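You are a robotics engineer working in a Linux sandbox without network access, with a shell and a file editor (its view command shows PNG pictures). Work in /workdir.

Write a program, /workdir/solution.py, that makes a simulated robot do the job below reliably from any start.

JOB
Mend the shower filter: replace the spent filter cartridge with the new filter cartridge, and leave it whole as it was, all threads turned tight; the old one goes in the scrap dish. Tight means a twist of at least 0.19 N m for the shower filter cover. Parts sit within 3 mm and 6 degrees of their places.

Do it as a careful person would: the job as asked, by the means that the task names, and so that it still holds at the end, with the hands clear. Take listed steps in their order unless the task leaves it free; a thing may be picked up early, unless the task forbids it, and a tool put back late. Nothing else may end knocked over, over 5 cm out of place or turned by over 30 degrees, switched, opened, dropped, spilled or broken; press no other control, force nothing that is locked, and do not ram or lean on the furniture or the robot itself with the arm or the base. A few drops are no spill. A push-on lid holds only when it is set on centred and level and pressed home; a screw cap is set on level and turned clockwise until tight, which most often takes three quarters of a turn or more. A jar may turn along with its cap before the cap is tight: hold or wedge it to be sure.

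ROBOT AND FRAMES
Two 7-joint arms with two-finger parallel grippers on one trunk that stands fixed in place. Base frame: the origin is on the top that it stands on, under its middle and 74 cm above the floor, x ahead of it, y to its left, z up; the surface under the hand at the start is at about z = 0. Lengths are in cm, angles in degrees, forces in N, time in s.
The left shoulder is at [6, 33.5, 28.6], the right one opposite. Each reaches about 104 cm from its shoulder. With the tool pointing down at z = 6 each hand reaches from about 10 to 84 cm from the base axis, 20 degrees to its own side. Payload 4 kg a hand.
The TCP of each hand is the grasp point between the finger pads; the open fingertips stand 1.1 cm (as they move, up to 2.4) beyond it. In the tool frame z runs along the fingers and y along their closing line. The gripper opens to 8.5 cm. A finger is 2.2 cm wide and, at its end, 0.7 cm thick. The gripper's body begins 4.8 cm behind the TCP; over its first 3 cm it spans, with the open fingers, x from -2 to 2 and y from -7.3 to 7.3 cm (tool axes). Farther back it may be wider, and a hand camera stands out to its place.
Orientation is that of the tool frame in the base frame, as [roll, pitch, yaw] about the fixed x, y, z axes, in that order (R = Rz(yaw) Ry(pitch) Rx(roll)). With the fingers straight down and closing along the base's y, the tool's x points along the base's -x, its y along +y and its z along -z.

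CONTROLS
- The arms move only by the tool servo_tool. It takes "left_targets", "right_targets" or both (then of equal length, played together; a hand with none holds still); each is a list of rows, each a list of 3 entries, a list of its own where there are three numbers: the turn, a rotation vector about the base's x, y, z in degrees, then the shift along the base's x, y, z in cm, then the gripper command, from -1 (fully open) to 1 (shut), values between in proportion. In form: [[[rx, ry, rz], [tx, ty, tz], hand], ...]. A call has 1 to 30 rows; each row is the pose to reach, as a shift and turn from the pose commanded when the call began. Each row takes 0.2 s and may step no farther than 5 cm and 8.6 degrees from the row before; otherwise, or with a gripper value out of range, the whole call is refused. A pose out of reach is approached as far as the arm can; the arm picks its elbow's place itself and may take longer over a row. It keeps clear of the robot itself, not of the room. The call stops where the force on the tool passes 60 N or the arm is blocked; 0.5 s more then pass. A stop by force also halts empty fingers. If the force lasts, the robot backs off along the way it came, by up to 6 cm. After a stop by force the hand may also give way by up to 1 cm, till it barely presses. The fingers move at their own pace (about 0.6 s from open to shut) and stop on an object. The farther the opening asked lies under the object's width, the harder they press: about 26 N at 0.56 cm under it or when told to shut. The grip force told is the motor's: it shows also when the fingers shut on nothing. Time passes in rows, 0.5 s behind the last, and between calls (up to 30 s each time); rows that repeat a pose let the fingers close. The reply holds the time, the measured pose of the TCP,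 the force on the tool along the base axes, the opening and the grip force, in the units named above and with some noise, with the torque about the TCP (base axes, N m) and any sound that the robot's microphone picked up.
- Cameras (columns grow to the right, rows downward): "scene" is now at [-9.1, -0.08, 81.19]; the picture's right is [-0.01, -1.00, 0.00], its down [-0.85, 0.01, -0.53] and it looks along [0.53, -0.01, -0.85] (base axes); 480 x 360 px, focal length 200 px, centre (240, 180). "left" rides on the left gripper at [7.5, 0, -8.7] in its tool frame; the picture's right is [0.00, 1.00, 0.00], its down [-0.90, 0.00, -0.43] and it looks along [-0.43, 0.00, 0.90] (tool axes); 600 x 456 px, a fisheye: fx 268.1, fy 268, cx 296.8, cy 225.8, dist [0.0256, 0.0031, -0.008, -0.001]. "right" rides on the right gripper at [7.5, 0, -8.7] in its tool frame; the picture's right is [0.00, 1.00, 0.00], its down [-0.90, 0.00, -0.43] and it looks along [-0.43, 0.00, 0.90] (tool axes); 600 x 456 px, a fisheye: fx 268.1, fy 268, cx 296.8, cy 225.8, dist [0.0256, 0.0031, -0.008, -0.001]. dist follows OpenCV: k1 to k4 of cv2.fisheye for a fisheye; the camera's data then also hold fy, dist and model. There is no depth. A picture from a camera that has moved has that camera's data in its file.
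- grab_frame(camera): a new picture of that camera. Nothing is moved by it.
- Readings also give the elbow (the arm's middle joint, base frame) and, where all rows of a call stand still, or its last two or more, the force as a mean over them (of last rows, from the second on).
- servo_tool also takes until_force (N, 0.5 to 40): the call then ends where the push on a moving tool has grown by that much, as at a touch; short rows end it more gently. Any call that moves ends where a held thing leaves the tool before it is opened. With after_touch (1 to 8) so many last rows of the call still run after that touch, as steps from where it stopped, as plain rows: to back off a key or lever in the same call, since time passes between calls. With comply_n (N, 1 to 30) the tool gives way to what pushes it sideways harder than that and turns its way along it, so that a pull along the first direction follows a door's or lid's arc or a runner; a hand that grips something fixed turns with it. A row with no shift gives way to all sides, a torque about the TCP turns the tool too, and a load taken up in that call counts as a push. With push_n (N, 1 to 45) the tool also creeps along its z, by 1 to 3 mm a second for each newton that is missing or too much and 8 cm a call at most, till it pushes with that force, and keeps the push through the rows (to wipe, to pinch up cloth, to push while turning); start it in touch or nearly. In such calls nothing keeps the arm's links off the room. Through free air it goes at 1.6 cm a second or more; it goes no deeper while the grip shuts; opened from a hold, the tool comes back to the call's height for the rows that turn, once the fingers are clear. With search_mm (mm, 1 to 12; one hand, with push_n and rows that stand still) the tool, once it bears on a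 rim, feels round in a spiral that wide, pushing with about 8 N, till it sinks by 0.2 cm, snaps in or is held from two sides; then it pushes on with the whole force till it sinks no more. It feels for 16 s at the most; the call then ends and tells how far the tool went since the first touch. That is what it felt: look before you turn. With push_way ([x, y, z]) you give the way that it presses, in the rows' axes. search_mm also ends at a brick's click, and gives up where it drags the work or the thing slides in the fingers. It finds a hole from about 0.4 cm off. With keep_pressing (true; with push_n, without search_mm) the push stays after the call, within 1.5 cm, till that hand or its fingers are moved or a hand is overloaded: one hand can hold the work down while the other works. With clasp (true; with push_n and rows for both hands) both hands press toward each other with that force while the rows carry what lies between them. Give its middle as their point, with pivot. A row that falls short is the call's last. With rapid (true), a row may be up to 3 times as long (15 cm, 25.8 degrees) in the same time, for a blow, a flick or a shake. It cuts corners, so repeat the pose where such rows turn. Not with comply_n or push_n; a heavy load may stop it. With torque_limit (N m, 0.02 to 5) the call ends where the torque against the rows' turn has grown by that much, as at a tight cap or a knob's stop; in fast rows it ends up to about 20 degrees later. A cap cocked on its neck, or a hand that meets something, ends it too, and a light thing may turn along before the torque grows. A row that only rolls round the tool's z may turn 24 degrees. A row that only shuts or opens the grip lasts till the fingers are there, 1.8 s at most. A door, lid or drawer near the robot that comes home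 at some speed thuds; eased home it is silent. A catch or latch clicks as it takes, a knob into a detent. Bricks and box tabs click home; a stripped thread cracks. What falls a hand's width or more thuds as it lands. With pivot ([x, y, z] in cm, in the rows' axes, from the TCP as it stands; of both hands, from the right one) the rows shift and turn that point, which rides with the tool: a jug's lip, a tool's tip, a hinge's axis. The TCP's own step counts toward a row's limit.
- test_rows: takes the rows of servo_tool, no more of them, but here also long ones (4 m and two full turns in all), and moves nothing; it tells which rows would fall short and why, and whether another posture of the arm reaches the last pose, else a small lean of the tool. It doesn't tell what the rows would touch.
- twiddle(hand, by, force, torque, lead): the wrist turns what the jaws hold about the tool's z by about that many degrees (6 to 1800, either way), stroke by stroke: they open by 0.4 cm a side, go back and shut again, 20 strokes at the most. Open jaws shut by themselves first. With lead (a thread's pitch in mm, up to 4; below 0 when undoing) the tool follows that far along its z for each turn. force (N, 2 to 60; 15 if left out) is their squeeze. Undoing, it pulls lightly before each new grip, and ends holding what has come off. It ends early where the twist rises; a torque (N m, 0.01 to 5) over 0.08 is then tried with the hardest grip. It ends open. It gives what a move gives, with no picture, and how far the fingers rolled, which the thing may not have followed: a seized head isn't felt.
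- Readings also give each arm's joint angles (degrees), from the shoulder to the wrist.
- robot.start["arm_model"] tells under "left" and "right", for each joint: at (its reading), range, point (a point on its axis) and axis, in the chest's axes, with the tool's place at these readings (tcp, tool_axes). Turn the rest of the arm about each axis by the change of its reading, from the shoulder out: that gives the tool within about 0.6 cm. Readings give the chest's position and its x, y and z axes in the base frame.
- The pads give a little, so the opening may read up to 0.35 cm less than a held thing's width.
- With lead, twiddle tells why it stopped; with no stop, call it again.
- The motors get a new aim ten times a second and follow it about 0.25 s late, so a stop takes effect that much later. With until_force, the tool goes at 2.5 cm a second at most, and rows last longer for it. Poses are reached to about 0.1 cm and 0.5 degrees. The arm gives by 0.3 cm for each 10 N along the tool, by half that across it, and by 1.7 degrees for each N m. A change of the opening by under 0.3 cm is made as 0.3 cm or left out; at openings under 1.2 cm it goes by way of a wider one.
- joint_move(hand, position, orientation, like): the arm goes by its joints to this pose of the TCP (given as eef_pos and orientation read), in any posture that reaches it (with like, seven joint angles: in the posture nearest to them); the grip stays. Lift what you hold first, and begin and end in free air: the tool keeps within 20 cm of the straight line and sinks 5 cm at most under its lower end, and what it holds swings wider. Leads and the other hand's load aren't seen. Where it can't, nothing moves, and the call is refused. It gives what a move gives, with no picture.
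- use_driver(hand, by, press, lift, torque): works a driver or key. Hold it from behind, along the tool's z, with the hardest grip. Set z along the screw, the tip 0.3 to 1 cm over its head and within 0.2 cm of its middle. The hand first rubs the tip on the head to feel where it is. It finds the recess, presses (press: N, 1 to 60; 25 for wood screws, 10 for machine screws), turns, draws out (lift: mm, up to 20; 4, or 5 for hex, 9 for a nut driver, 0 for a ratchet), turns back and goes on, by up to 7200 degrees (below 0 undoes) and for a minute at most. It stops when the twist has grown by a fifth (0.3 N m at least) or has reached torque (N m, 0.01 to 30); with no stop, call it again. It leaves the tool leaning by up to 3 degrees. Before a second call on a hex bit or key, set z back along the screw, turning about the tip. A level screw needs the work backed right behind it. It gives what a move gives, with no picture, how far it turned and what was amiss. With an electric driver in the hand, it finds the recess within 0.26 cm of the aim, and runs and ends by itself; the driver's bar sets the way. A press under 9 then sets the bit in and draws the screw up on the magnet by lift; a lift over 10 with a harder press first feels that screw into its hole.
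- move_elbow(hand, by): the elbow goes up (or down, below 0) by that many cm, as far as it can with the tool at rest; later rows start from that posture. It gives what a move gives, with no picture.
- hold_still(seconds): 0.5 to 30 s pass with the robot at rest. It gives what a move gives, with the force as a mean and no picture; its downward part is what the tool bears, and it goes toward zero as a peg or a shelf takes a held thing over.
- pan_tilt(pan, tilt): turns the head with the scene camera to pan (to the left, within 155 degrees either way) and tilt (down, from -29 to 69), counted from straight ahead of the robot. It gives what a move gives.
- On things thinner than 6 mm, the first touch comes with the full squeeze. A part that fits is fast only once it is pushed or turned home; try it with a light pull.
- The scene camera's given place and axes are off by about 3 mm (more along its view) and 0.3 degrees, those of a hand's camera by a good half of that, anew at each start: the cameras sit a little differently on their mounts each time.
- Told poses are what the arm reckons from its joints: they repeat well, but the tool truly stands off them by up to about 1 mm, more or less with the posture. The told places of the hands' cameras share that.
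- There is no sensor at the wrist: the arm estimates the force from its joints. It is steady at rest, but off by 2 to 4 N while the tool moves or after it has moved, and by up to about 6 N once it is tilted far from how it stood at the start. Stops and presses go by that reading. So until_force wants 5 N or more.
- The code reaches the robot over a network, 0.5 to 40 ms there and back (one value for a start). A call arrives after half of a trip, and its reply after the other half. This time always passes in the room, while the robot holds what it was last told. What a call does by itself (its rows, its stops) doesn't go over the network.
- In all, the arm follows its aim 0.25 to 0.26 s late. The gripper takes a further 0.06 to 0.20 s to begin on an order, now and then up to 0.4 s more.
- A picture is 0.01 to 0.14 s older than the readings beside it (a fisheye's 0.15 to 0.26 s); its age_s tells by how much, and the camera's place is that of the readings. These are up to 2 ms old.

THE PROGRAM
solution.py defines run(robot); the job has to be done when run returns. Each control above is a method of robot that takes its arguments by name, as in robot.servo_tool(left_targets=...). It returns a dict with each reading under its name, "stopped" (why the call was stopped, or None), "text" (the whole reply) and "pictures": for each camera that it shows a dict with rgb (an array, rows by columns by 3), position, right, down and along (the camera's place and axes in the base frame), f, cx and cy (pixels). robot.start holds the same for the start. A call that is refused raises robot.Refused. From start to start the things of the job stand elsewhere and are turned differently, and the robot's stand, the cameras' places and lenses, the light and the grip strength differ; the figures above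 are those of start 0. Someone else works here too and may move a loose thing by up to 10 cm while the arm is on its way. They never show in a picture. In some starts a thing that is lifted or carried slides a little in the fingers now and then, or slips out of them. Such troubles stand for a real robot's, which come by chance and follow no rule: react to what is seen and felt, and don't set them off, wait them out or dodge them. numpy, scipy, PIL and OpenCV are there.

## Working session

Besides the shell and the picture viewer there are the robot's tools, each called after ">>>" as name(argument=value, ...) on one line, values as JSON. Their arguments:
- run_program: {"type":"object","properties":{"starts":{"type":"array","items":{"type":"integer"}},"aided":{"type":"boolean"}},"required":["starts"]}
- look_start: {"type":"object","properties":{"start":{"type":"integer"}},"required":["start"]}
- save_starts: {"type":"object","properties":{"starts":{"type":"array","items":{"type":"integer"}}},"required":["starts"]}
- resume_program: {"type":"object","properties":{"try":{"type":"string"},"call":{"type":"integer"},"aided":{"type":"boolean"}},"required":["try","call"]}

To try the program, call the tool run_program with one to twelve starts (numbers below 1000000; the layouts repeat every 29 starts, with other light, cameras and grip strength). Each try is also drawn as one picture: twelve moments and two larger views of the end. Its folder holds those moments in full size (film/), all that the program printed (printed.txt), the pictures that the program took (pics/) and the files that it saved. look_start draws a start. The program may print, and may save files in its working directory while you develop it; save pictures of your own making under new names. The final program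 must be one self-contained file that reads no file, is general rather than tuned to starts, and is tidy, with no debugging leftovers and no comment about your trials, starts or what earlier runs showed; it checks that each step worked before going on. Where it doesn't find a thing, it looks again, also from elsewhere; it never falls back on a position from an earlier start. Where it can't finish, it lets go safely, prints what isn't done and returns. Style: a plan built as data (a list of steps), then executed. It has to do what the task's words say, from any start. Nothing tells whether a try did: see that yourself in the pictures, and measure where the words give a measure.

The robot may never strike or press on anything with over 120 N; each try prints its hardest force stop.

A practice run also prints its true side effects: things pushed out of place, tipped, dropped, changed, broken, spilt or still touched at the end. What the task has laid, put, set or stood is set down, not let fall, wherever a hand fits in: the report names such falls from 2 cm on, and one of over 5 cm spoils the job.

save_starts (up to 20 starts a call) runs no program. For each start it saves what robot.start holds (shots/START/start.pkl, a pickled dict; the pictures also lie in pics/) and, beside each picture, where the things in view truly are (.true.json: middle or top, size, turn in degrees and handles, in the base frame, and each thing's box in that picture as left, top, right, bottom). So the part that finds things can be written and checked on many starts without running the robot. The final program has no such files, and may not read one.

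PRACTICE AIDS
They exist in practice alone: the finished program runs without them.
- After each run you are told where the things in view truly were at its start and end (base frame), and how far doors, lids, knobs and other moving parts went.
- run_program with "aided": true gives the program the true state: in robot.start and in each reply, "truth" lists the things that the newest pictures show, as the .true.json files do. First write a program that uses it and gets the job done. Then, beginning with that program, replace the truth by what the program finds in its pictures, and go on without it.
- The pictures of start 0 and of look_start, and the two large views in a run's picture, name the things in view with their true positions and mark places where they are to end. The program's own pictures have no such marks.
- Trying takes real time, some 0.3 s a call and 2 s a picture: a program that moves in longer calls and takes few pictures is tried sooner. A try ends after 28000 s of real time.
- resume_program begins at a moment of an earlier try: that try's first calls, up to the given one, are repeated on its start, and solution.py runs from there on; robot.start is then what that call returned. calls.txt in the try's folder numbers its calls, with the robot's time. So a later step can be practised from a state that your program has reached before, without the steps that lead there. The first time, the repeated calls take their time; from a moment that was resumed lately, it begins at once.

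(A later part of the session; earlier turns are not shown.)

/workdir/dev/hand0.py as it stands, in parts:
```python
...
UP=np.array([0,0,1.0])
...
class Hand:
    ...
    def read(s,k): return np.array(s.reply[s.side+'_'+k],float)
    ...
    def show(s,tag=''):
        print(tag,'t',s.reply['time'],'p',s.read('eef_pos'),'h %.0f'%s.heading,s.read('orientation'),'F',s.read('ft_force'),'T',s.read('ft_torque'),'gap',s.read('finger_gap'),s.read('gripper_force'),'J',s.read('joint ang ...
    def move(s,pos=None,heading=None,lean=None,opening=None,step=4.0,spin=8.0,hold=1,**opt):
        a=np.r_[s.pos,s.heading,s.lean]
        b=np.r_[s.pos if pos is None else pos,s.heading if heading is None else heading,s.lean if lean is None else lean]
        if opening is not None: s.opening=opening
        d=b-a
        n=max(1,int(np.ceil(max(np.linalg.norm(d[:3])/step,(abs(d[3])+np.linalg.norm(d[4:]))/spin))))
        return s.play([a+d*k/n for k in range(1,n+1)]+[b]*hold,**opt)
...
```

View /workdir/v/a.png

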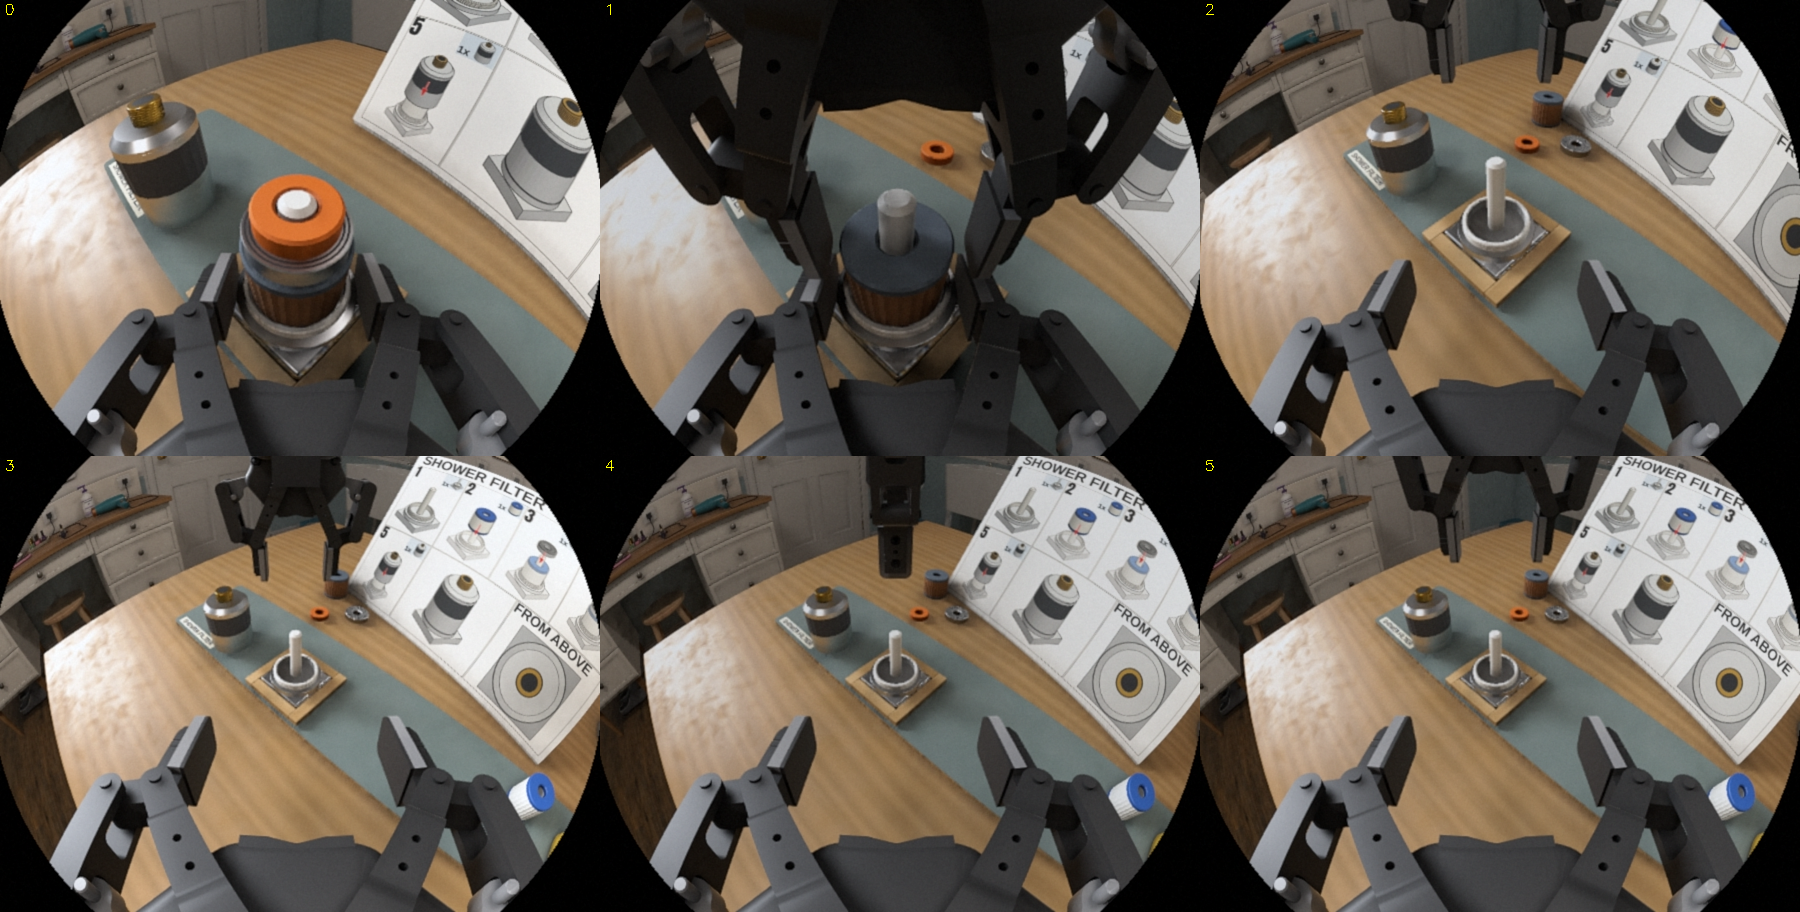

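```bash
cd /workdir; tail -4 runs/016_start0/calls.txt; cat > dev/a5.py <<'EOF'
T={}
def tc(robot,cam,show=()):
    rep=robot.grab_frame(camera=cam)
    for t in rep['truth']: T[t['name']]=t
    if show: print('     ',[(t['name'][:3]+t['name'][-4:],t['centre'],t['tilt']) for t in rep['truth'] if t['name'] in show])
def C(n): return np.array(T[n]['centre'])
B='shower filter base'
def run(robot):
    h=Hand(robot,'right'); i=Hand(robot,'left'); i.opening=8; b=np.array([55.87,-13.52])
    tc(robot,'left')
    i.move(i.pos+[0,8,20]); i.move([30,55,38],lean=np.zeros(3))
    for n,hd,foot,g,op,seat in (('new filter cartridge',-45,0.9,3.63,6.2,2.7),('steel sediment screen',-90,0,2.43,5.6,6.7),('filter seal',-90,0,2.5,5.0,7.6)):
        h.move(h.pos*[1,1,0]+UP*16); p=C(n)[:2]
        h.move(np.r_[p,16],hd,opening=op); h.move(np.r_[p,foot+g],hold=2); h.move(opening=0,hold=0); h.move(np.r_[p,9.8+g]); h.move(np.r_[b+[-3,3],9.8+g],-45); h.move(np.r_[b,9.8+g],hold=2); tc(robot,'right',(n,B))
        off=C(n)-h.read('eef_pos'); print('off',off)
        for d in (0.55,0.4,0.3,0.2,0.1):
            q=C(B)[:2]-off[:2]+d*np.array([0.707,-0.707])
            h.move(np.r_[q,9.0+g],hold=2); print('== ',n,d); tc(robot,'right',(n,B))
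            F0=h.read('ft_force')
            for k in range(7):
                h.move(h.pos-UP*0.22,hold=2); print('   foot',round(h.read('eef_pos')[2]-g,2),(h.read('ft_force')-F0).round(1),(h.read('eef_pos')[:2]-q).round(2))
                if h.read('ft_force')[2]-F0[2]>20: break
            tc(robot,'right',(n,B))
            if C(n)[2]-T[n]['size'][2]/2<8.1: break
            h.move(np.r_[q,9.4+g],hold=2); tc(robot,'right',(n,B)); off=C(n)-h.read('eef_pos')
        while h.read('ft_force')[2]-F0[2]<28 and h.pos[2]>seat+g-1.5:
            h.move(h.pos-UP*(0.8 if h.pos[2]>seat+g+1 else 0.2),hold=2); print('   foot',round(h.read('eef_pos')[2]-g,2),(h.read('ft_force')-F0).round(1),[l for l in h.reply['text'].split('\n') if not l.startswith(('left','right','chest','head','time','stopped'))])
        tc(robot,'right',(n,B))
        h.move(h.read('eef_pos'));h.move(opening=op,hold=0); h.move(h.pos*[1,1,0]+UP*16); tc(robot,'right',(n,B))
EOF
cat dev/hand0.py dev/a5.py > solution.py
```

```text
134 182.2 s servo_tool
135 182.2 s grab_frame
136 185.6 s servo_tool
137 185.6 s grab_frame
```

>>> resume_program(try="016_start0", call=161, aided=true)

```text
refused: call: 1 to 137 in that try
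```

>>> resume_program(try="016_start0", call=134, aided=true)

```text
start 0: the program ran to its end; ended at 324 s after 127 calls; force stops 0; side effects: sf new on the floor; picture: runs/017_start0/film.png
truly, at the start (base frame, cm): new filter cartridge middle [31.3, 3.8, 2.9], turned -104.0 degrees; shower filter cover middle [55.8, -13.5, 6.8], turned 135.0 degrees; scrap top [25.7, 15.8, 1.3], turned 135.0 degrees; shower filter leaflet middle [29.7, -22.7, 13.3], turned 125.0 degrees; shower filter base middle [55.8, -13.5, 4.8], turned 135.0 degrees; shower filter work board middle [41.4, -2.5, 0.9], turned 135.0 degrees; scrap dish middle [25.7, 15.8, 2.2], turned 135.0 degrees
truly, at the end (base frame, cm): new filter cartridge middle [118.4, 92.1, -71.9], turned 44.0 degrees; steel sediment screen middle [49.7, -23.4, 0.5], turned 77.0 degrees; filter seal middle [58.6, -15.3, 3.1], turned -97.0 degrees; shower filter cover middle [64.8, -21.4, 5.0], turned -15.0 degrees; spent filter cartridge middle [49.0, -35.0, 2.0], turned 130.0 degrees; scrap top [25.8, 15.9, 1.3], turned 135.0 degrees; shower filter base middle [55.8, -13.4, 4.8], turned 135.0 degrees; shower filter work board middle [41.5, -2.4, 0.9], turned 135.0 degrees; shower filter leaflet middle [27.3, -12.0, 13.3], turned 135.0 degrees; scrap dish middle [25.8, 15.9, 2.2], turned 135.0 degrees
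base', [55.9, -13.4, 4.8], 0)]
   foot 7.24 [0.4 1.4 2.1] []
   foot 7.05 [0.5 1.7 2.3] []
   foot 6.83 [1.  1.8 2.1] []
   foot 6.69 [0.7 1.  1.2] []
   foot 6.49 [0.1 0.  1.2] []
   foot 6.29 [-0.5  0.2  1.7] []
   foot 6.09 [0.2 0.2 1.6] []
   foot 5.87 [-0.3  0.1  0.9] []
   foot 5.68 [0.8 0.2 0.8] []
   foot 5.47 [ 0.8 -0.2  0.7] []
   foot 5.27 [ 0.3 -0.7  0.3] []
   foot 5.09 [ 0.9 -0.7  0.4] []
      [('stereen', [49.7, -23.4, 0.5], 0), ('shobase', [55.9, -13.4, 4.8], 0)]
      [('stereen', [49.7, -23.4, 0.5], 0), ('shobase', [55.9, -13.4, 4.8], 0)]
      [('filseal', [55.9, -13.5, 10.2], 0), ('shobase', [55.9, -13.4, 4.8], 0)]
off [ 0.01 -0.03 -2.11]
==  filter seal 0.55
      [('filseal', [56.4, -13.7, 9.4], 0), ('shobase', [55.9, -13.4, 4.8], 0)]
   foot 8.81 [ 0.4 -0.8 -0.2] [-0.03  0.03]
   foot 8.75 [ 0.2 -1.   1.7] [0.03 0.06]
   foot 8.75 [-1.7 -0.8  5.9] [0.05 0.06]
   foot 8.75 [-3.1 -2.4  9.5] [0.07 0.07]
   foot 8.75 [-2.3 -1.5 12.2] [0.08 0.07]
   foot 8.76 [-3.1 -1.9 15.4] [0.1  0.09]
   foot 8.66 [-3.5 -2.2 17.6] [0.19 0.05]
      [('filseal', [56.5, -13.7, 9.1], 6), ('shobase', [55.9, -13.4, 4.8], 0)]
      [('filseal', [56.3, -13.8, 9.1], 6), ('shobase', [55.9, -13.4, 4.8], 0)]
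==  filter seal 0.4
      [('filseal', [56.3, -13.7, 9.1], 6), ('shobase', [55.9, -13.4, 4.8], 0)]
   foot 8.64 [-0.5  0.5  3.3] [ 0.09 -0.07]
   foot 8.6 [-1.4  0.   6.5] [ 0.1 -0.1]
   foot 8.51 [-2.2 -0.5  8.1] [ 0.14 -0.09]
   foot 8.3 [-3.  -0.8  8.7] [ 0.1  -0.09]
   foot 8.19 [-5.1 -1.1 10.8] [ 0.1  -0.06]
   foot 8.07 [-6.  -1.6 12.7] [ 0.07 -0.05]
   foot 7.96 [-6.8 -1.8 13.8] [ 0.07 -0.03]
      [('filseal', [56.3, -13.7, 8.6], 36), ('shobase', [55.9, -13.4, 4.8], 0)]
      [('filseal', [56.1, -13.7, 9.2], 36), ('shobase', [55.8, -13.4, 4.8], 0)]
==  filter seal 0.3
      [('filseal', [58.5, -15.4, 3.1], 132), ('shobase', [55.8, -13.4, 4.8], 0)]
   foot 8.77 [-0.6  0.6  1.6] [-0.02 -0.01]
   foot 8.65 [0.3 1.6 3.9] [-0.01  0.01]
   foot 8.65 [-1.2  0.8  8.3] [-0.01  0.01]
   foot 8.65 [-2.4  0.3 11.7] [-0.01  0.01]
   foot 8.64 [-3.6 -0.2 15.1] [-0.01  0.01]
   foot 8.64 [-4.7 -0.8 18.6] [-0.01  0.01]
   foot 8.64 [-6.4 -1.6 23.7] [-0.01  0.01]
      [('filseal', [58.5, -15.4, 3.1], 132), ('shobase', [55.9, -13.4, 4.8], 0)]
   foot 8.64 [-7.6 -2.2 27.2] []
   foot 8.64 [-8.8 -2.7 30.6] []
      [('filseal', [58.5, -15.4, 3.1], 132), ('shobase', [55.9, -13.4, 4.8], 0)]
      [('filseal', [58.6, -15.3, 3.1], 131), ('shobase', [55.8, -13.4, 4.8], 0)]
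```

```bash
cd /workdir; cut -c1-200 runs/017_start0/printed.txt
```

```text
      [('newidge', [93.4, 67.7, -71.9], 90), ('shobase', [55.9, -13.5, 4.8], 0)]
off [ 37.52  81.21 -85.33]
==  new filter cartridge 0.55
      [('newidge', [118.4, 92.1, -71.9], 90)]
   foot 8.83 [-0.2 -0.8  0.2] [-0.02  0.03]
   foot 8.55 [-0.4 -0.7  0.2] [-0.02 -0.01]
   foot 8.35 [-0.2 -1.4  0.7] [-0.01 -0.02]
   foot 8.14 [ 0.2 -1.3  1.7] [ 0.   -0.02]
   foot 7.89 [ 0.1 -1.1  0.8] [-0.02  0.02]
   foot 7.73 [-0.7 -2.9  0.8] [-0.02 -0.01]
   foot 7.52 [-1.1 -3.7  1.1] [-0.04 -0.  ]
      [('newidge', [118.4, 92.1, -71.9], 90)]
   foot 6.71 [-0.3 -3.6  1. ] []
   foot 5.89 [ 1.2 -3.4  0.3] []
   foot 5.04 [ 1.2 -2.3 -0.1] []
   foot 4.3 [ 0.2 -1.5 -0.6] []
   foot 3.45 [-1.  -1.6 -0.9] []
   foot 3.24 [-0.8 -1.6 -0.4] []
   foot 3.11 [-1.  -1.4 -1. ] []
   foot 2.89 [-1.  -1.7 -0.5] []
   foot 2.66 [-0.5 -2.  -0.5] []
   foot 2.49 [-0.8 -2.6 -1. ] []
   foot 2.29 [-0.3 -2.5 -0.8] []
   foot 2.07 [-0.2 -1.9  0. ] []
   foot 1.87 [ 0.2 -2.2  0. ] []
   foot 1.66 [ 0.1 -2.3  0.2] []
   foot 1.46 [-0.5 -2.   0.2] []
   foot 1.23 [ 0.  -2.3 -0.2] []
   foot 1.04 [-0.5 -2.   0. ] []
      [('newidge', [118.4, 92.1, -71.9], 90)]
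      [('newidge', [118.4, 92.1, -71.9], 90)]
      [('stereen', [49.7, -23.4, 0.5], 0), ('shobase', [55.9, -13.4, 4.8], 0)]
off [ -6.2   -9.87 -11.79]
==  steel sediment screen 0.55
      [('stereen', [49.7, -23.4, 0.5], 0), ('shobase', [55.9, -13.4, 4.8], 0)]
   foot 8.79 [0.4 0.6 0.3] [0.02 0.01]
   foot 8.61 [ 0.9 -0.2  1.3] [0.   0.02]
   foot 8.38 [ 1.1 -0.2  1. ] [0.01 0.04]
   foot 8.18 [0.8 0.5 0.7] [0.03 0.05]
   foot 7.96 [0.9 1.  1.2] [0.02 0.03]
   foot 7.66 [0.6 0.6 1.3] [0.02 0.03]
   foot 7.43 [0.4 1.2 1.6] [-0.01  0.04]
      [('stereen', [49.7, -23.4, 0.5], 0), ('shobase', [55.9, -13.4, 4.8], 0)]
   foot 7.24 [0.4 1.4 2.1] []
   foot 7.05 [0.5 1.7 2.3] []
   foot 6.83 [1.  1.8 2.1] []
   foot 6.69 [0.7 1.  1.2] []
   foot 6.49 [0.1 0.  1.2] []
   foot 6.29 [-0.5  0.2  1.7] []
   foot 6.09 [0.2 0.2 1.6] []
   foot 5.87 [-0.3  0.1  0.9] []
   foot 5.68 [0.8 0.2 0.8] []
   foot 5.47 [ 0.8 -0.2  0.7] []
   foot 5.27 [ 0.3 -0.7  0.3] []
   foot 5.09 [ 0.9 -0.7  0.4] []
      [('stereen', [49.7, -23.4, 0.5], 0), ('shobase', [55.9, -13.4, 4.8], 0)]
      [('stereen', [49.7, -23.4, 0.5], 0), ('shobase', [55.9, -13.4, 4.8], 0)]
      [('filseal', [55.9, -13.5, 10.2], 0), ('shobase', [55.9, -13.4, 4.8], 0)]
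off [ 0.01 -0.03 -2.11]
==  filter seal 0.55
      [('filseal', [56.4, -13.7, 9.4], 0), ('shobase', [55.9, -13.4, 4.8], 0)]
   foot 8.81 [ 0.4 -0.8 -0.2] [-0.03  0.03]
   foot 8.75 [ 0.2 -1.   1.7] [0.03 0.06]
   foot 8.75 [-1.7 -0.8  5.9] [0.05 0.06]
   foot 8.75 [-3.1 -2.4  9.5] [0.07 0.07]
   foot 8.75 [-2.3 -1.5 12.2] [0.08 0.07]
   foot 8.76 [-3.1 -1.9 15.4] [0.1  0.09]
   foot 8.66 [-3.5 -2.2 17.6] [0.19 0.05]
      [('filseal', [56.5, -13.7, 9.1], 6), ('shobase', [55.9, -13.4, 4.8], 0)]
      [('filseal', [56.3, -13.8, 9.1], 6), ('shobase', [55.9, -13.4, 4.8], 0)]
==  filter seal 0.4
      [('filseal', [56.3, -13.7, 9.1], 6), ('shobase', [55.9, -13.4, 4.8], 0)]
   foot 8.64 [-0.5  0.5  3.3] [ 0.09 -0.07]
   foot 8.6 [-1.4  0.   6.5] [ 0.1 -0.1]
   foot 8.51 [-2.2 -0.5  8.1] [ 0.14 -0.09]
   foot 8.3 [-3.  -0.8  8.7] [ 0.1  -0.09]
   foot 8.19 [-5.1 -1.1 10.8] [ 0.1  -0.06]
   foot 8.07 [-6.  -1.6 12.7] [ 0.07 -0.05]
   foot 7.96 [-6.8 -1.8 13.8] [ 0.07 -0.03]
      [('filseal', [56.3, -13.7, 8.6], 36), ('shobase', [55.9, -13.4, 4.8], 0)]
      [('filseal', [56.1, -13.7, 9.2], 36), ('shobase', [55.8, -13.4, 4.8], 0)]
==  filter seal 0.3
      [('filseal', [58.5, -15.4, 3.1], 132), ('shobase', [55.8, -13.4, 4.8], 0)]
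   foot 8.77 [-0.6  0.6  1.6] [-0.02 -0.01]
   foot 8.65 [0.3 1.6 3.9] [-0.01  0.01]
   foot 8.65 [-1.2  0.8  8.3] [-0.01  0.01]
   foot 8.65 [-2.4  0.3 11.7] [-0.01  0.01]
   foot 8.64 [-3.6 -0.2 15.1] [-0.01  0.01]
   foot 8.64 [-4.7 -0.8 18.6] [-0.01  0.01]
   foot 8.64 [-6.4 -1.6 23.7] [-0.01  0.01]
      [('filseal', [58.5, -15.4, 3.1], 132), ('shobase', [55.9, -13.4, 4.8], 0)]
   foot 8.64 [-7.6 -2.2 27.2] []
   foot 8.64 [-8.8 -2.7 30.6] []
      [('filseal', [58.5, -15.4, 3.1], 132), ('shobase', [55.9, -13.4, 4.8], 0)]
      [('filseal', [58.6, -15.3, 3.1], 131), ('shobase', [55.8, -13.4, 4.8], 0)]
```

View /workdir/runs/017_start0/film.png

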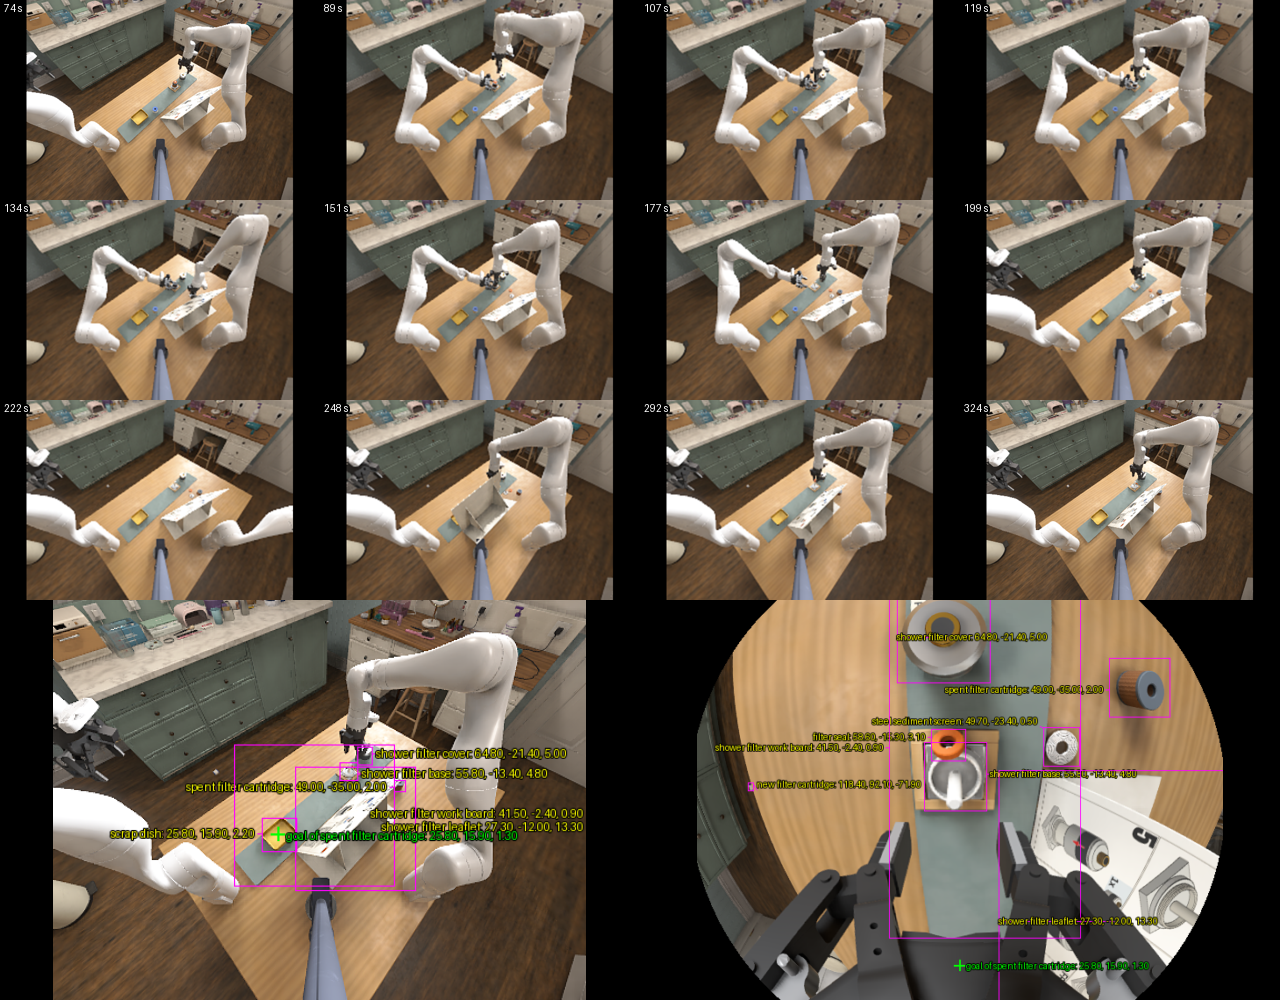

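```bash
cd /workdir; sed -n 133,150p runs/017_start0/calls.txt; ls runs/017_start0/film runs/017_start0/pics | head -40
```

```text
133 178.9 s grab_frame
134 182.2 s servo_tool
135 182.2 s grab_frame
136 184.2 s servo_tool
137 187.8 s servo_tool
138 188.7 s servo_tool
139 191.0 s servo_tool
140 192.6 s servo_tool
141 194.0 s servo_tool
142 195.4 s servo_tool
143 197.5 s servo_tool
144 198.9 s servo_tool
145 198.9 s grab_frame
146 204.4 s servo_tool
147 204.5 s grab_frame
148 205.6 s servo_tool
149 206.8 s servo_tool
150 207.9 s servo_tool
runs/017_start0/film:
00_74s.png
01_89s.png
02_107s.png
03_119s.png
04_134s.png
05_151s.png
06_177s.png
07_199s.png
08_222s.png
09_248s.png
10_292s.png
11_324s.png

runs/017_start0/pics:
164_left.json
164_left.png
176_right.json
176_right.png
178_right.json
178_right.png
187_right.json
187_right.png
206_right.json
206_right.png
211_right.json
211_right.png
220_right.json
220_right.png
222_right.json
222_right.png
230_right.json
230_right.png
244_right.json
244_right.png
249_right.json
249_right.png
257_right.json
257_right.png
259_right.json
```

```bash
cd /workdir; cat > dev/a6.py <<'EOF'
def run(robot):
    h=Hand(robot,'right'); h.show('now')
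    for cam in ('right','scene'):
        rep=robot.grab_frame(camera=cam); print([t for t in rep['truth'] if 'new' in t['name']])
    print(robot.start['text'])
EOF
cat dev/hand0.py dev/a6.py > solution.py
```

```text
(no output)
```

>>> resume_program(try="017_start0", call=141, aided=true)

```text
start 0: the program ran to its end; ended at 194 s after 2 calls; force stops 0; side effects: sf new is still touched; picture: runs/018_start0/film.png
truly, at the start (base frame, cm): new filter cartridge middle [31.3, 3.8, 2.9], turned -104.0 degrees; shower filter cover middle [55.8, -13.5, 6.8], turned 135.0 degrees; scrap top [25.7, 15.8, 1.3], turned 135.0 degrees; shower filter leaflet middle [29.7, -22.7, 13.3], turned 125.0 degrees; shower filter base middle [55.8, -13.5, 4.8], turned 135.0 degrees; shower filter work board middle [41.4, -2.5, 0.9], turned 135.0 degrees; scrap dish middle [25.7, 15.8, 2.2], turned 135.0 degrees
truly, at the end (base frame, cm): new filter cartridge middle [31.3, 3.8, 2.9], turned -104.0 degrees; steel sediment screen middle [46.1, -28.1, 0.5], turned 135.0 degrees; filter seal middle [52.1, -28.1, 0.5], turned 135.0 degrees; shower filter cover middle [64.7, -21.6, 5.0], turned -15.0 degrees; spent filter cartridge middle [48.7, -35.1, 2.0], turned 135.0 degrees; scrap top [25.7, 15.7, 1.3], turned 135.0 degrees; shower filter work board middle [41.4, -2.5, 0.9], turned 135.0 degrees; scrap dish middle [25.7, 15.7, 2.2], turned 135.0 degrees; shower filter leaflet middle [27.8, -23.4, 13.3], turned 121.0 degrees; shower filter base middle [55.9, -13.5, 4.8], turned 135.0 degrees
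now t 194.0 p [31.25  3.84  4.52] h -45 [179.9  -0.2 -44.7] F [ 1.  -2.1 -0.6] T [0.22 0.   0.19] gap 4.16 26.5 J [  48.   40.  -11.  105.   13.   36. -112.]  
[{'name': 'new filter cartridge', 'centre': [31.3, 3.8, 2.9], 'size': [4.2, 4.2, 4.0], 'yaw': -104.0, 'tilt': 0, 'foot_top_z': [0.9, 4.9]}]
[{'name': 'new filter cartridge', 'centre': [31.3, 3.8, 2.9], 'size': [4.2, 4.2, 4.0], 'yaw': -104.0, 'tilt': 0, 'foot_top_z': [0.9, 4.9]}]
time: 194.0
left_eef_pos: [30.0, 55.01, 38.06]
left_orientation: [179.9, 0.0, -90.6]
left_ft_force: [-1.5, -1.5, -0.2]
left_mean force: [-1.52, -1.48, -0.25]
left_ft_torque: [0.32, -0.19, 0.01]
left_finger_gap: 8.0
left_gripper_force: 0.0
left_joint angles: [-43.5, 1.7, -0.9, 91.2, 0.1, 87.2, 133.2]
left_elbow: [6.49, 34.18, 70.61]
right_eef_pos: [31.25, 3.84, 4.52]
right_orientation: [179.9, -0.2, -44.7]
right_ft_force: [1.0, -2.1, -0.6]
right_mean force: [0.97, -2.05, -0.53]
right_ft_torque: [0.22, 0.0, 0.19]
right_finger_gap: 4.16
right_gripper_force: 26.5
right_joint angles: [47.8, 40.1, -11.4, 105.3, 12.8, 36.0, -111.7]
right_elbow: [24.51, -13.42, 60.91]
right joints allow a turn about the tool's z of: [130.0, -340.0]
chest position: [-0.0, 0.0, 28.56]
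chest axes: [[1.0, 0.0, 0.0], [0.0, 1.0, 0.0], [0.0, 0.0, 1.0]]
head pan, tilt: [-0.7, 57.9]
```

>>> resume_program(try="017_start0", call=142, aided=true)

```text
start 0: the program ran to its end; ended at 195 s after 2 calls; force stops 0; side effects: sf new is still touched; picture: runs/019_start0/film.png
truly, at the start (base frame, cm): new filter cartridge middle [31.3, 3.8, 2.9], turned -104.0 degrees; shower filter cover middle [55.8, -13.5, 6.8], turned 135.0 degrees; scrap top [25.7, 15.8, 1.3], turned 135.0 degrees; shower filter leaflet middle [29.7, -22.7, 13.3], turned 125.0 degrees; shower filter base middle [55.8, -13.5, 4.8], turned 135.0 degrees; shower filter work board middle [41.4, -2.5, 0.9], turned 135.0 degrees; scrap dish middle [25.7, 15.8, 2.2], turned 135.0 degrees
truly, at the end (base frame, cm): new filter cartridge middle [31.4, 3.8, 11.8], turned -104.0 degrees; steel sediment screen middle [46.1, -28.1, 0.5], turned 135.0 degrees; shower filter cover middle [64.7, -21.6, 5.0], turned -15.0 degrees; spent filter cartridge middle [48.7, -35.1, 2.0], turned 135.0 degrees; scrap top [25.7, 15.7, 1.3], turned 135.0 degrees; scrap dish middle [25.7, 15.7, 2.2], turned 135.0 degrees; shower filter work board middle [41.4, -2.5, 0.9], turned 135.0 degrees; shower filter leaflet middle [27.8, -23.4, 13.3], turned 121.0 degrees; shower filter base middle [55.9, -13.5, 4.8], turned 135.0 degrees
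now t 195.3 p [31.31  3.77 13.46] h -45 [179.9  -0.2 -44.8] F [-0.2 -0.1 -1.6] T [-0.17 -0.1   0.03] gap 4.16 25.8 J [  46.   31.  -13.  101.    9.   50. -109.]  
[{'name': 'new filter cartridge', 'centre': [31.4, 3.8, 11.8], 'size': [4.2, 4.2, 4.0], 'yaw': -104.0, 'tilt': 0, 'foot_top_z': [9.8, 13.9]}]
[{'name': 'new filter cartridge', 'centre': [31.4, 3.8, 11.8], 'size': [4.2, 4.2, 4.0], 'yaw': -104.0, 'tilt': 0, 'foot_top_z': [9.8, 13.9]}]
time: 195.3
left_eef_pos: [30.0, 55.0, 38.06]
left_orientation: [179.9, 0.0, -90.6]
left_ft_force: [-1.5, -1.5, -0.3]
left_ft_torque: [0.32, -0.19, 0.01]
left_finger_gap: 8.0
left_gripper_force: 0.0
left_joint angles: [-43.5, 1.7, -0.9, 91.2, 0.1, 87.2, 133.2]
left_elbow: [6.5, 34.21, 70.6]
right_eef_pos: [31.31, 3.77, 13.46]
right_orientation: [179.9, -0.2, -44.8]
right_ft_force: [-0.2, -0.1, -1.6]
right_ft_torque: [-0.17, -0.1, 0.03]
right_finger_gap: 4.16
right_gripper_force: 25.8
right_joint angles: [46.2, 30.9, -13.4, 100.6, 9.2, 49.7, -108.6]
right_elbow: [21.3, -17.92, 64.8]
right joints allow a turn about the tool's z of: [130.0, -340.0]
chest position: [-0.0, 0.0, 28.56]
chest axes: [[1.0, 0.0, 0.0], [0.0, 1.0, 0.0], [0.0, 0.0, 1.0]]
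head pan, tilt: [-0.7, 57.9]
```

>>> resume_program(try="017_start0", call=143, aided=true)

```text
start 0: the program ran to its end; ended at 198 s after 2 calls; force stops 0; side effects: sf new is still touched; picture: runs/020_start0/film.png
truly, at the start (base frame, cm): new filter cartridge middle [31.3, 3.8, 2.9], turned -104.0 degrees; shower filter cover middle [55.8, -13.5, 6.8], turned 135.0 degrees; scrap top [25.7, 15.8, 1.3], turned 135.0 degrees; shower filter leaflet middle [29.7, -22.7, 13.3], turned 125.0 degrees; shower filter base middle [55.8, -13.5, 4.8], turned 135.0 degrees; shower filter work board middle [41.4, -2.5, 0.9], turned 135.0 degrees; scrap dish middle [25.7, 15.8, 2.2], turned 135.0 degrees
truly, at the end (base frame, cm): new filter cartridge middle [52.9, -10.5, 11.8], turned -104.0 degrees; steel sediment screen middle [46.1, -28.1, 0.5], turned 135.0 degrees; filter seal middle [52.1, -28.1, 0.5], turned 135.0 degrees; shower filter cover middle [64.7, -21.6, 5.0], turned -15.0 degrees; spent filter cartridge middle [48.7, -35.1, 2.0], turned 135.0 degrees; scrap top [25.7, 15.7, 1.3], turned 135.0 degrees; shower filter base middle [55.9, -13.5, 4.8], turned 135.0 degrees; shower filter work board middle [41.4, -2.5, 0.9], turned 135.0 degrees; shower filter leaflet middle [27.8, -23.4, 13.3], turned 121.0 degrees; scrap dish middle [25.7, 15.7, 2.2], turned 135.0 degrees
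now t 197.4 p [ 52.86 -10.52  13.4 ] h -45 [-179.9   -0.5  -45.1] F [ 0.9 -1.6 -3.5] T [0.03 0.06 0.02] gap 4.16 25.8 J [ 18.  39. -12.  86.  10.  56. -78.]  
[{'name': 'new filter cartridge', 'centre': [53.0, -10.5, 11.8], 'size': [4.2, 4.2, 4.0], 'yaw': -104.0, 'tilt': 0, 'foot_top_z': [9.8, 13.8]}]
[{'name': 'new filter cartridge', 'centre': [53.0, -10.5, 11.8], 'size': [4.2, 4.2, 4.0], 'yaw': -104.0, 'tilt': 0, 'foot_top_z': [9.8, 13.8]}]
time: 197.4
left_eef_pos: [30.0, 55.0, 38.06]
left_orientation: [179.9, 0.0, -90.6]
left_ft_force: [-1.5, -1.5, -0.3]
left_ft_torque: [0.33, -0.19, 0.01]
left_finger_gap: 8.0
left_gripper_force: 0.0
left_joint angles: [-43.5, 1.7, -0.9, 91.2, 0.1, 87.2, 133.2]
left_elbow: [6.5, 34.21, 70.6]
right_eef_pos: [52.86, -10.52, 13.4]
right_orientation: [-179.9, -0.5, -45.1]
right_ft_force: [0.9, -1.6, -3.5]
right_ft_torque: [0.03, 0.06, 0.02]
right_finger_gap: 4.16
right_gripper_force: 25.8
right_joint angles: [18.5, 38.6, -12.1, 85.7, 9.6, 56.5, -78.5]
right_elbow: [31.0, -25.22, 61.6]
right joints allow a turn about the tool's z of: [150.0, -290.0]
chest position: [-0.0, 0.0, 28.56]
chest axes: [[1.0, 0.0, 0.0], [0.0, 1.0, 0.0], [0.0, 0.0, 1.0]]
head pan, tilt: [-0.7, 57.9]
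```

```bash
cd /workdir; cat > dev/a6.py <<'EOF'
def run(robot):
    h=Hand(robot,'right'); h.opening=0; h.show('now'); b=np.array([55.87,-13.52,13.43])
    p=h.pos.copy()
    for k in range(1,9):
        h.move(p+(b-p)*k/8,hold=0); h.show('step')
        rep=robot.grab_frame(camera='right'); print('    ',[(t['centre'],t['tilt']) for t in rep['truth'] if 'new' in t['name'] or 'base' in t['name']])
EOF
cat dev/hand0.py dev/a6.py > solution.py
```

```text
(no output)
```

>>> resume_program(try="017_start0", call=143, aided=true)

```text
start 0: the program ran to its end; ended at 204 s after 16 calls; force stops 0; side effects: sf new is still touched; picture: runs/021_start0/film.png
truly, at the start (base frame, cm): new filter cartridge middle [31.3, 3.8, 2.9], turned -104.0 degrees; shower filter cover middle [55.8, -13.5, 6.8], turned 135.0 degrees; scrap top [25.7, 15.8, 1.3], turned 135.0 degrees; shower filter leaflet middle [29.7, -22.7, 13.3], turned 125.0 degrees; shower filter base middle [55.8, -13.5, 4.8], turned 135.0 degrees; shower filter work board middle [41.4, -2.5, 0.9], turned 135.0 degrees; scrap dish middle [25.7, 15.8, 2.2], turned 135.0 degrees
truly, at the end (base frame, cm): new filter cartridge middle [56.0, -13.6, 10.5], turned -100.0 degrees; steel sediment screen middle [46.1, -28.1, 0.5], turned 135.0 degrees; filter seal middle [52.1, -28.1, 0.5], turned 135.0 degrees; shower filter cover middle [64.7, -21.6, 5.0], turned -15.0 degrees; spent filter cartridge middle [48.7, -35.1, 2.0], turned 135.0 degrees; scrap top [25.7, 15.7, 1.3], turned 135.0 degrees; shower filter base middle [56.9, -14.6, 5.7], turned 135.0 degrees; shower filter work board middle [41.4, -2.5, 0.9], turned 135.0 degrees; shower filter leaflet middle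 [27.8, -23.4, 13.3], turned 121.0 degrees; scrap dish middle [25.7, 15.7, 2.2], turned 135.0 degrees
now t 197.4 p [ 52.86 -10.52  13.4 ] h -45 [-179.9   -0.5  -45.1] F [ 0.8 -1.6 -3.5] T [0.03 0.06 0.02] gap 4.16 25.9 J [ 18.  39. -12.  86.  10.  56. -78.]  
step t 198.2 p [ 53.28 -10.89  13.39] h -45 [-179.9   -0.4  -45.2] F [-0.2 -0.5 -3.4] T [-0.21 -0.07 -0.01] gap 4.16 25.7 J [ 18.  39. -12.  85.  10.  57. -78.]  
     [([53.4, -10.9, 10.4], 1), ([55.9, -13.5, 4.8], 0)]
step t 199.0 p [ 53.67 -11.28  13.34] h -45 [179.8  -0.2 -45.1] F [ 0.2 -0.1 -1.9] T [-0.22  0.02  0.05] gap 4.16 25.6 J [ 17.  39. -12.  84.   9.  58. -77.]  
     [([53.7, -11.3, 10.4], 1), ([55.9, -13.5, 4.8], 0)]
step t 199.8 p [ 54.02 -11.64  13.44] h -45 [179.8  -0.1 -45.1] F [-0.6  0.3  0.2] T [-0.21  0.01  0.03] gap 4.16 25.5 J [ 17.  39. -12.  84.   9.  58. -76.]  
     [([54.1, -11.7, 10.5], 1), ([55.9, -13.5, 4.8], 0)]
step t 200.5 p [ 54.42 -11.89  13.67] h -45 [179.9  -0.1 -45.1] F [-0.8  1.3  1.8] T [-0.12  0.01 -0.03] gap 4.16 25.5 J [ 16.  40. -12.  83.   9.  58. -76.]  
     [([54.5, -11.9, 10.7], 1), ([56.0, -13.7, 5.0], 3)]
step t 201.3 p [ 54.79 -12.45  13.35] h -45 [179.8  -0.1 -45.2] F [ 1.7 -0.1  0.3] T [-0.03  0.21  0.  ] gap 4.16 25.6 J [ 16.  40. -12.  83.   9.  58. -75.]  
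     [([54.8, -12.5, 10.4], 1), ([56.3, -14.0, 5.3], 10)]
step t 202.1 p [ 55.13 -12.76  13.39] h -45 [179.8  -0.1 -45.2] F [ 1.1 -0.7  0.2] T [ 0.06 -0.01 -0.01] gap 4.16 26.5 J [ 15.  40. -12.  83.   9.  58. -75.]  
     [([55.2, -12.8, 10.4], 1), ([56.5, -14.2, 5.4], 14)]
step t 202.9 p [ 55.52 -13.14  13.35] h -45 [179.8  -0.1 -45.1] F [ 1.2 -0.6 -0.6] T [0.11 0.1  0.11] gap 4.16 25.8 J [ 15.  40. -12.  82.   9.  59. -74.]  
     [([55.6, -13.2, 10.4], 1), ([56.7, -14.4, 5.6], 20)]
step t 203.7 p [ 55.93 -13.54  13.45] h -45 [179.8  -0.1 -45.1] F [ 0.9 -0.3 -0.2] T [0.03 0.12 0.14] gap 4.16 25.2 J [ 14.  41. -12.  82.   9.  59. -74.]  
     [([56.0, -13.6, 10.5], 1), ([56.9, -14.6, 5.7], 24)]
```

```bash
cd /workdir; cat > dev/a6.py <<'EOF'
def run(robot):
    print(robot.start['text'])
    rep=robot.grab_frame(camera='right'); print('    ',[(t['centre'],t['tilt']) for t in rep['truth'] if 'new' in t['name'] or 'base' in t['name']])
EOF
cat dev/hand0.py dev/a6.py > solution.py
```

```text
(no output)
```

>>> resume_program(try="017_start0", call=144, aided=true)

```text
start 0: the program ran to its end; ended at 199 s after 1 calls; force stops 0; side effects: sf new is still touched; picture: runs/022_start0/film.png
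truly, at the start (base frame, cm): new filter cartridge middle [31.3, 3.8, 2.9], turned -104.0 degrees; shower filter cover middle [55.8, -13.5, 6.8], turned 135.0 degrees; scrap top [25.7, 15.8, 1.3], turned 135.0 degrees; shower filter leaflet middle [29.7, -22.7, 13.3], turned 125.0 degrees; shower filter base middle [55.8, -13.5, 4.8], turned 135.0 degrees; shower filter work board middle [41.4, -2.5, 0.9], turned 135.0 degrees; scrap dish middle [25.7, 15.8, 2.2], turned 135.0 degrees
truly, at the end (base frame, cm): new filter cartridge middle [55.9, -13.5, 11.8], turned -104.0 degrees; steel sediment screen middle [46.1, -28.1, 0.5], turned 135.0 degrees; filter seal middle [52.1, -28.1, 0.5], turned 135.0 degrees; shower filter cover middle [64.7, -21.6, 5.0], turned -15.0 degrees; spent filter cartridge middle [48.7, -35.1, 2.0], turned 135.0 degrees; scrap top [25.7, 15.7, 1.3], turned 135.0 degrees; shower filter base middle [55.9, -13.5, 4.8], turned 135.0 degrees; shower filter work board middle [41.4, -2.5, 0.9], turned 135.0 degrees; shower filter leaflet middle [27.8, -23.4, 13.3], turned 121.0 degrees; scrap dish middle [25.7, 15.7, 2.2], turned 135.0 degrees
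time: 198.8
left_eef_pos: [30.0, 55.0, 38.06]
left_orientation: [179.9, 0.0, -90.6]
left_ft_force: [-1.5, -1.5, -0.3]
left_mean force: [-1.56, -1.48, -0.25]
left_ft_torque: [0.32, -0.19, 0.0]
left_finger_gap: 8.0
left_gripper_force: 0.0
left_joint angles: [-43.5, 1.7, -0.9, 91.2, 0.1, 87.2, 133.2]
left_elbow: [6.49, 34.18, 70.61]
right_eef_pos: [55.85, -13.48, 13.39]
right_orientation: [179.8, -0.3, -45.1]
right_ft_force: [-0.5, -0.9, -1.4]
right_mean force: [-0.49, -0.91, -1.44]
right_ft_torque: [-0.02, -0.05, 0.06]
right_finger_gap: 4.16
right_gripper_force: 26.5
right_joint angles: [14.6, 40.5, -11.8, 81.8, 9.4, 58.7, -73.7]
right_elbow: [32.51, -26.62, 60.71]
right joints allow a turn about the tool's z of: [150.0, -290.0]
chest position: [-0.0, 0.0, 28.56]
chest axes: [[1.0, 0.0, 0.0], [0.0, 1.0, 0.0], [0.0, 0.0, 1.0]]
head pan, tilt: [-0.7, 57.9]
     [([55.9, -13.5, 11.8], 0), ([55.9, -13.5, 4.8], 0)]
```

```bash
cd /workdir; cat > dev/a5.py <<'EOF'
T={}
def tc(robot,cam,show=()):
    rep=robot.grab_frame(camera=cam)
    for t in rep['truth']: T[t['name']]=t
    if show: print('     ',[(t['name'][:3]+t['name'][-4:],t['centre'],t['tilt']) for t in rep['truth'] if t['name'] in show])
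def C(n): return np.array(T[n]['centre'])
B='shower filter base'
def run(robot):
    h=Hand(robot,'right'); b=np.array([55.87,-13.52]); h.opening=0
    for n,hd,foot,g,op,seat in (('new filter cartridge',-45,0.9,3.63,6.2,2.7),('steel sediment screen',-90,0,2.43,5.6,6.7),('filter seal',-90,0,2.5,5.0,7.6)):
        if foot==0:
            h.move(h.pos*[1,1,0]+UP*16); p=C(n)[:2]
            h.move(np.r_[p,16],hd,opening=op); h.move(np.r_[p,foot+g],hold=2); h.move(opening=0,hold=0); h.move(np.r_[p,11.3+g]); h.move(np.r_[b,11.3+g],-45,hold=2)
        tc(robot,'right',(n,B))
        for d in (0.4,0.3,0.2,0.1,0.0):
            off=C(n)-h.read('eef_pos'); print('off',off); g=T[n]['size'][2]/2-off[2]
            if np.linalg.norm(off[:2])>0.6 or T[n]['tilt']>8: return
            q=C(B)[:2]-off[:2]+d*np.array([0.707,-0.707])
            h.move(np.r_[q,9.0+g],hold=2); print('== ',n,d); tc(robot,'right',(n,B))
            F0=h.read('ft_force')
            for k in range(8):
                h.move(h.pos-UP*0.17,hold=2); print('   foot',round(h.read('eef_pos')[2]-g,2),(h.read('ft_force')-F0).round(1),(h.read('eef_pos')[:2]-q).round(2))
                if h.read('ft_force')[2]-F0[2]>8: break
            tc(robot,'right',(n,B))
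            if C(n)[2]-T[n]['size'][2]/2<8.5: break
            h.move(np.r_[q,9.3+g],hold=2); tc(robot,'right',(n,B))
        while h.read('ft_force')[2]-F0[2]<28 and h.pos[2]>seat+g-1.2:
            h.move(h.pos-UP*(0.6 if h.pos[2]>seat+g+1 else 0.2),hold=2); print('   foot',round(h.read('eef_pos')[2]-g,2),(h.read('ft_force')-F0).round(1),[l for l in h.reply['text'].split('\n') if not l.startswith(('left','right','chest','head','time','stopped'))])
        tc(robot,'right',(n,B))
        h.move(h.read('eef_pos'));h.move(opening=op,hold=0); h.move(h.pos*[1,1,0]+UP*16); tc(robot,'right',(n,B))
EOF
cat dev/hand0.py dev/a5.py > solution.py
```

```text
(no output)
```

>>> resume_program(try="017_start0", call=144, aided=true)

```text
start 0: the program ran to its end; ended at 309 s after 111 calls; force stops 0; side effects: none; picture: runs/023_start0/film.png
truly, at the start (base frame, cm): new filter cartridge middle [31.3, 3.8, 2.9], turned -104.0 degrees; shower filter cover middle [55.8, -13.5, 6.8], turned 135.0 degrees; scrap top [25.7, 15.8, 1.3], turned 135.0 degrees; shower filter leaflet middle [29.7, -22.7, 13.3], turned 125.0 degrees; shower filter base middle [55.8, -13.5, 4.8], turned 135.0 degrees; shower filter work board middle [41.4, -2.5, 0.9], turned 135.0 degrees; scrap dish middle [25.7, 15.8, 2.2], turned 135.0 degrees
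truly, at the end (base frame, cm): new filter cartridge middle [56.1, -13.5, 4.7], turned -101.0 degrees; steel sediment screen middle [55.9, -13.6, 7.2], turned -180.0 degrees; filter seal middle [56.2, -13.7, 8.6], turned -177.0 degrees; shower filter cover middle [64.9, -21.5, 5.0], turned -15.0 degrees; spent filter cartridge middle [48.7, -35.1, 2.0], turned 135.0 degrees; scrap top [25.8, 15.7, 1.3], turned 135.0 degrees; shower filter base middle [56.0, -13.6, 4.8], turned 135.0 degrees; shower filter work board middle [41.5, -2.5, 0.9], turned 135.0 degrees; shower filter leaflet middle [27.8, -23.4, 13.3], turned 121.0 degrees; scrap dish middle [25.8, 15.7, 2.2], turned 135.0 degrees
.5, 4.7], 0), ('shobase', [56.0, -13.5, 4.8], 0)]
      [('newidge', [56.0, -13.6, 4.7], 0), ('shobase', [55.9, -13.6, 4.8], 0)]
      [('stereen', [56.0, -13.5, 12.3], 0), ('shobase', [55.9, -13.6, 4.8], 0)]
off [ 0.09  0.   -1.41]
==  steel sediment screen 0.4
      [('stereen', [56.2, -13.8, 9.4], 0), ('shobase', [55.9, -13.6, 4.8], 0)]
   foot 8.76 [ 0.  -0.2  0.5] [0.02 0.04]
   foot 8.67 [ 0.4 -0.5  0.7] [0.02 0.04]
   foot 8.6 [-0.6 -0.7  3.4] [0.02 0.11]
   foot 8.57 [-1.3 -0.3  5.5] [0.01 0.13]
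   foot 8.55 [-2.  -0.7  7.5] [-0.01  0.15]
   foot 8.49 [-3.4 -1.  10.5] [-0.04  0.18]
      [('stereen', [56.1, -13.7, 8.9], 0), ('shobase', [56.0, -13.6, 4.8], 0)]
   foot 8.32 [-5.1 -1.4 17.9] []
   foot 7.37 [-3.5  0.2 12.9] []
   foot 7.36 [-7.6 -1.3 23. ] []
   foot 7.27 [-7.1 -1.9 24.8] []
   foot 7.19 [-7.6 -2.  26.2] []
   foot 7.18 [-8.8 -2.2 29.4] []
      [('stereen', [56.2, -13.7, 8.5], 36), ('shobase', [56.0, -13.5, 4.8], 0)]
      [('stereen', [56.2, -13.7, 8.5], 36), ('shobase', [56.0, -13.5, 4.8], 0)]
      [('filseal', [55.9, -13.4, 11.7], 0), ('shobase', [56.0, -13.5, 4.8], 0)]
off [ 0.06  0.11 -2.01]
==  filter seal 0.4
      [('filseal', [56.3, -13.8, 9.4], 8), ('shobase', [56.0, -13.5, 4.8], 0)]
   foot 8.77 [0.5 0.1 0.4] [0.02 0.01]
   foot 8.66 [ 0.7 -0.1  0.2] [0.01 0.03]
   foot 8.5 [1.  0.  2.1] [0.03 0.02]
   foot 8.5 [0. 1. 5.] [0.03 0.02]
   foot 8.48 [-1.   0.7  8.1] [0.03 0.03]
      [('filseal', [56.3, -13.8, 9.0], 8), ('shobase', [56.0, -13.5, 4.8], 0)]
      [('filseal', [56.3, -13.9, 9.7], 8), ('shobase', [56.0, -13.5, 4.8], 0)]
off [ 0.03  0.01 -1.97]
==  filter seal 0.3
      [('filseal', [56.2, -13.7, 9.4], 8), ('shobase', [56.0, -13.5, 4.8], 0)]
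   foot 8.74 [-0.1  1.   0.4] [ 0.01 -0.01]
   foot 8.65 [-0.2  0.7  0.9] [-0.01  0.  ]
   foot 8.46 [0.1 1.5 2.5] [-0.  0.]
   foot 8.46 [-0.9  1.   5.9] [-0.  0.]
   foot 8.46 [-1.5  0.7  7.7] [-0.01 -0.01]
   foot 8.38 [-1.8  0.6  9.9] [0.05 0.01]
      [('filseal', [56.2, -13.6, 8.8], 8), ('shobase', [56.0, -13.5, 4.8], 0)]
   foot 8.37 [-3.1  0.  12.8] []
   foot 8.37 [-4.3 -0.5 16.1] []
   foot 8.36 [-5.4 -1.1 19.6] []
   foot 8.35 [-6.3 -0.3 22.7] []
   foot 8.3 [-7.4 -1.9 25.7] []
   foot 7.87 [-6.9 -0.7 22.8] []
   foot 7.86 [-7.   0.1 24.6] []
   foot 7.85 [-8.2 -0.3 27.9] []
   foot 7.84 [-9.3 -0.8 31.2] []
      [('filseal', [56.2, -13.6, 8.6], 25), ('shobase', [56.1, -13.5, 4.8], 0)]
      [('filseal', [56.2, -13.7, 8.6], 25), ('shobase', [56.0, -13.6, 4.8], 0)]
```

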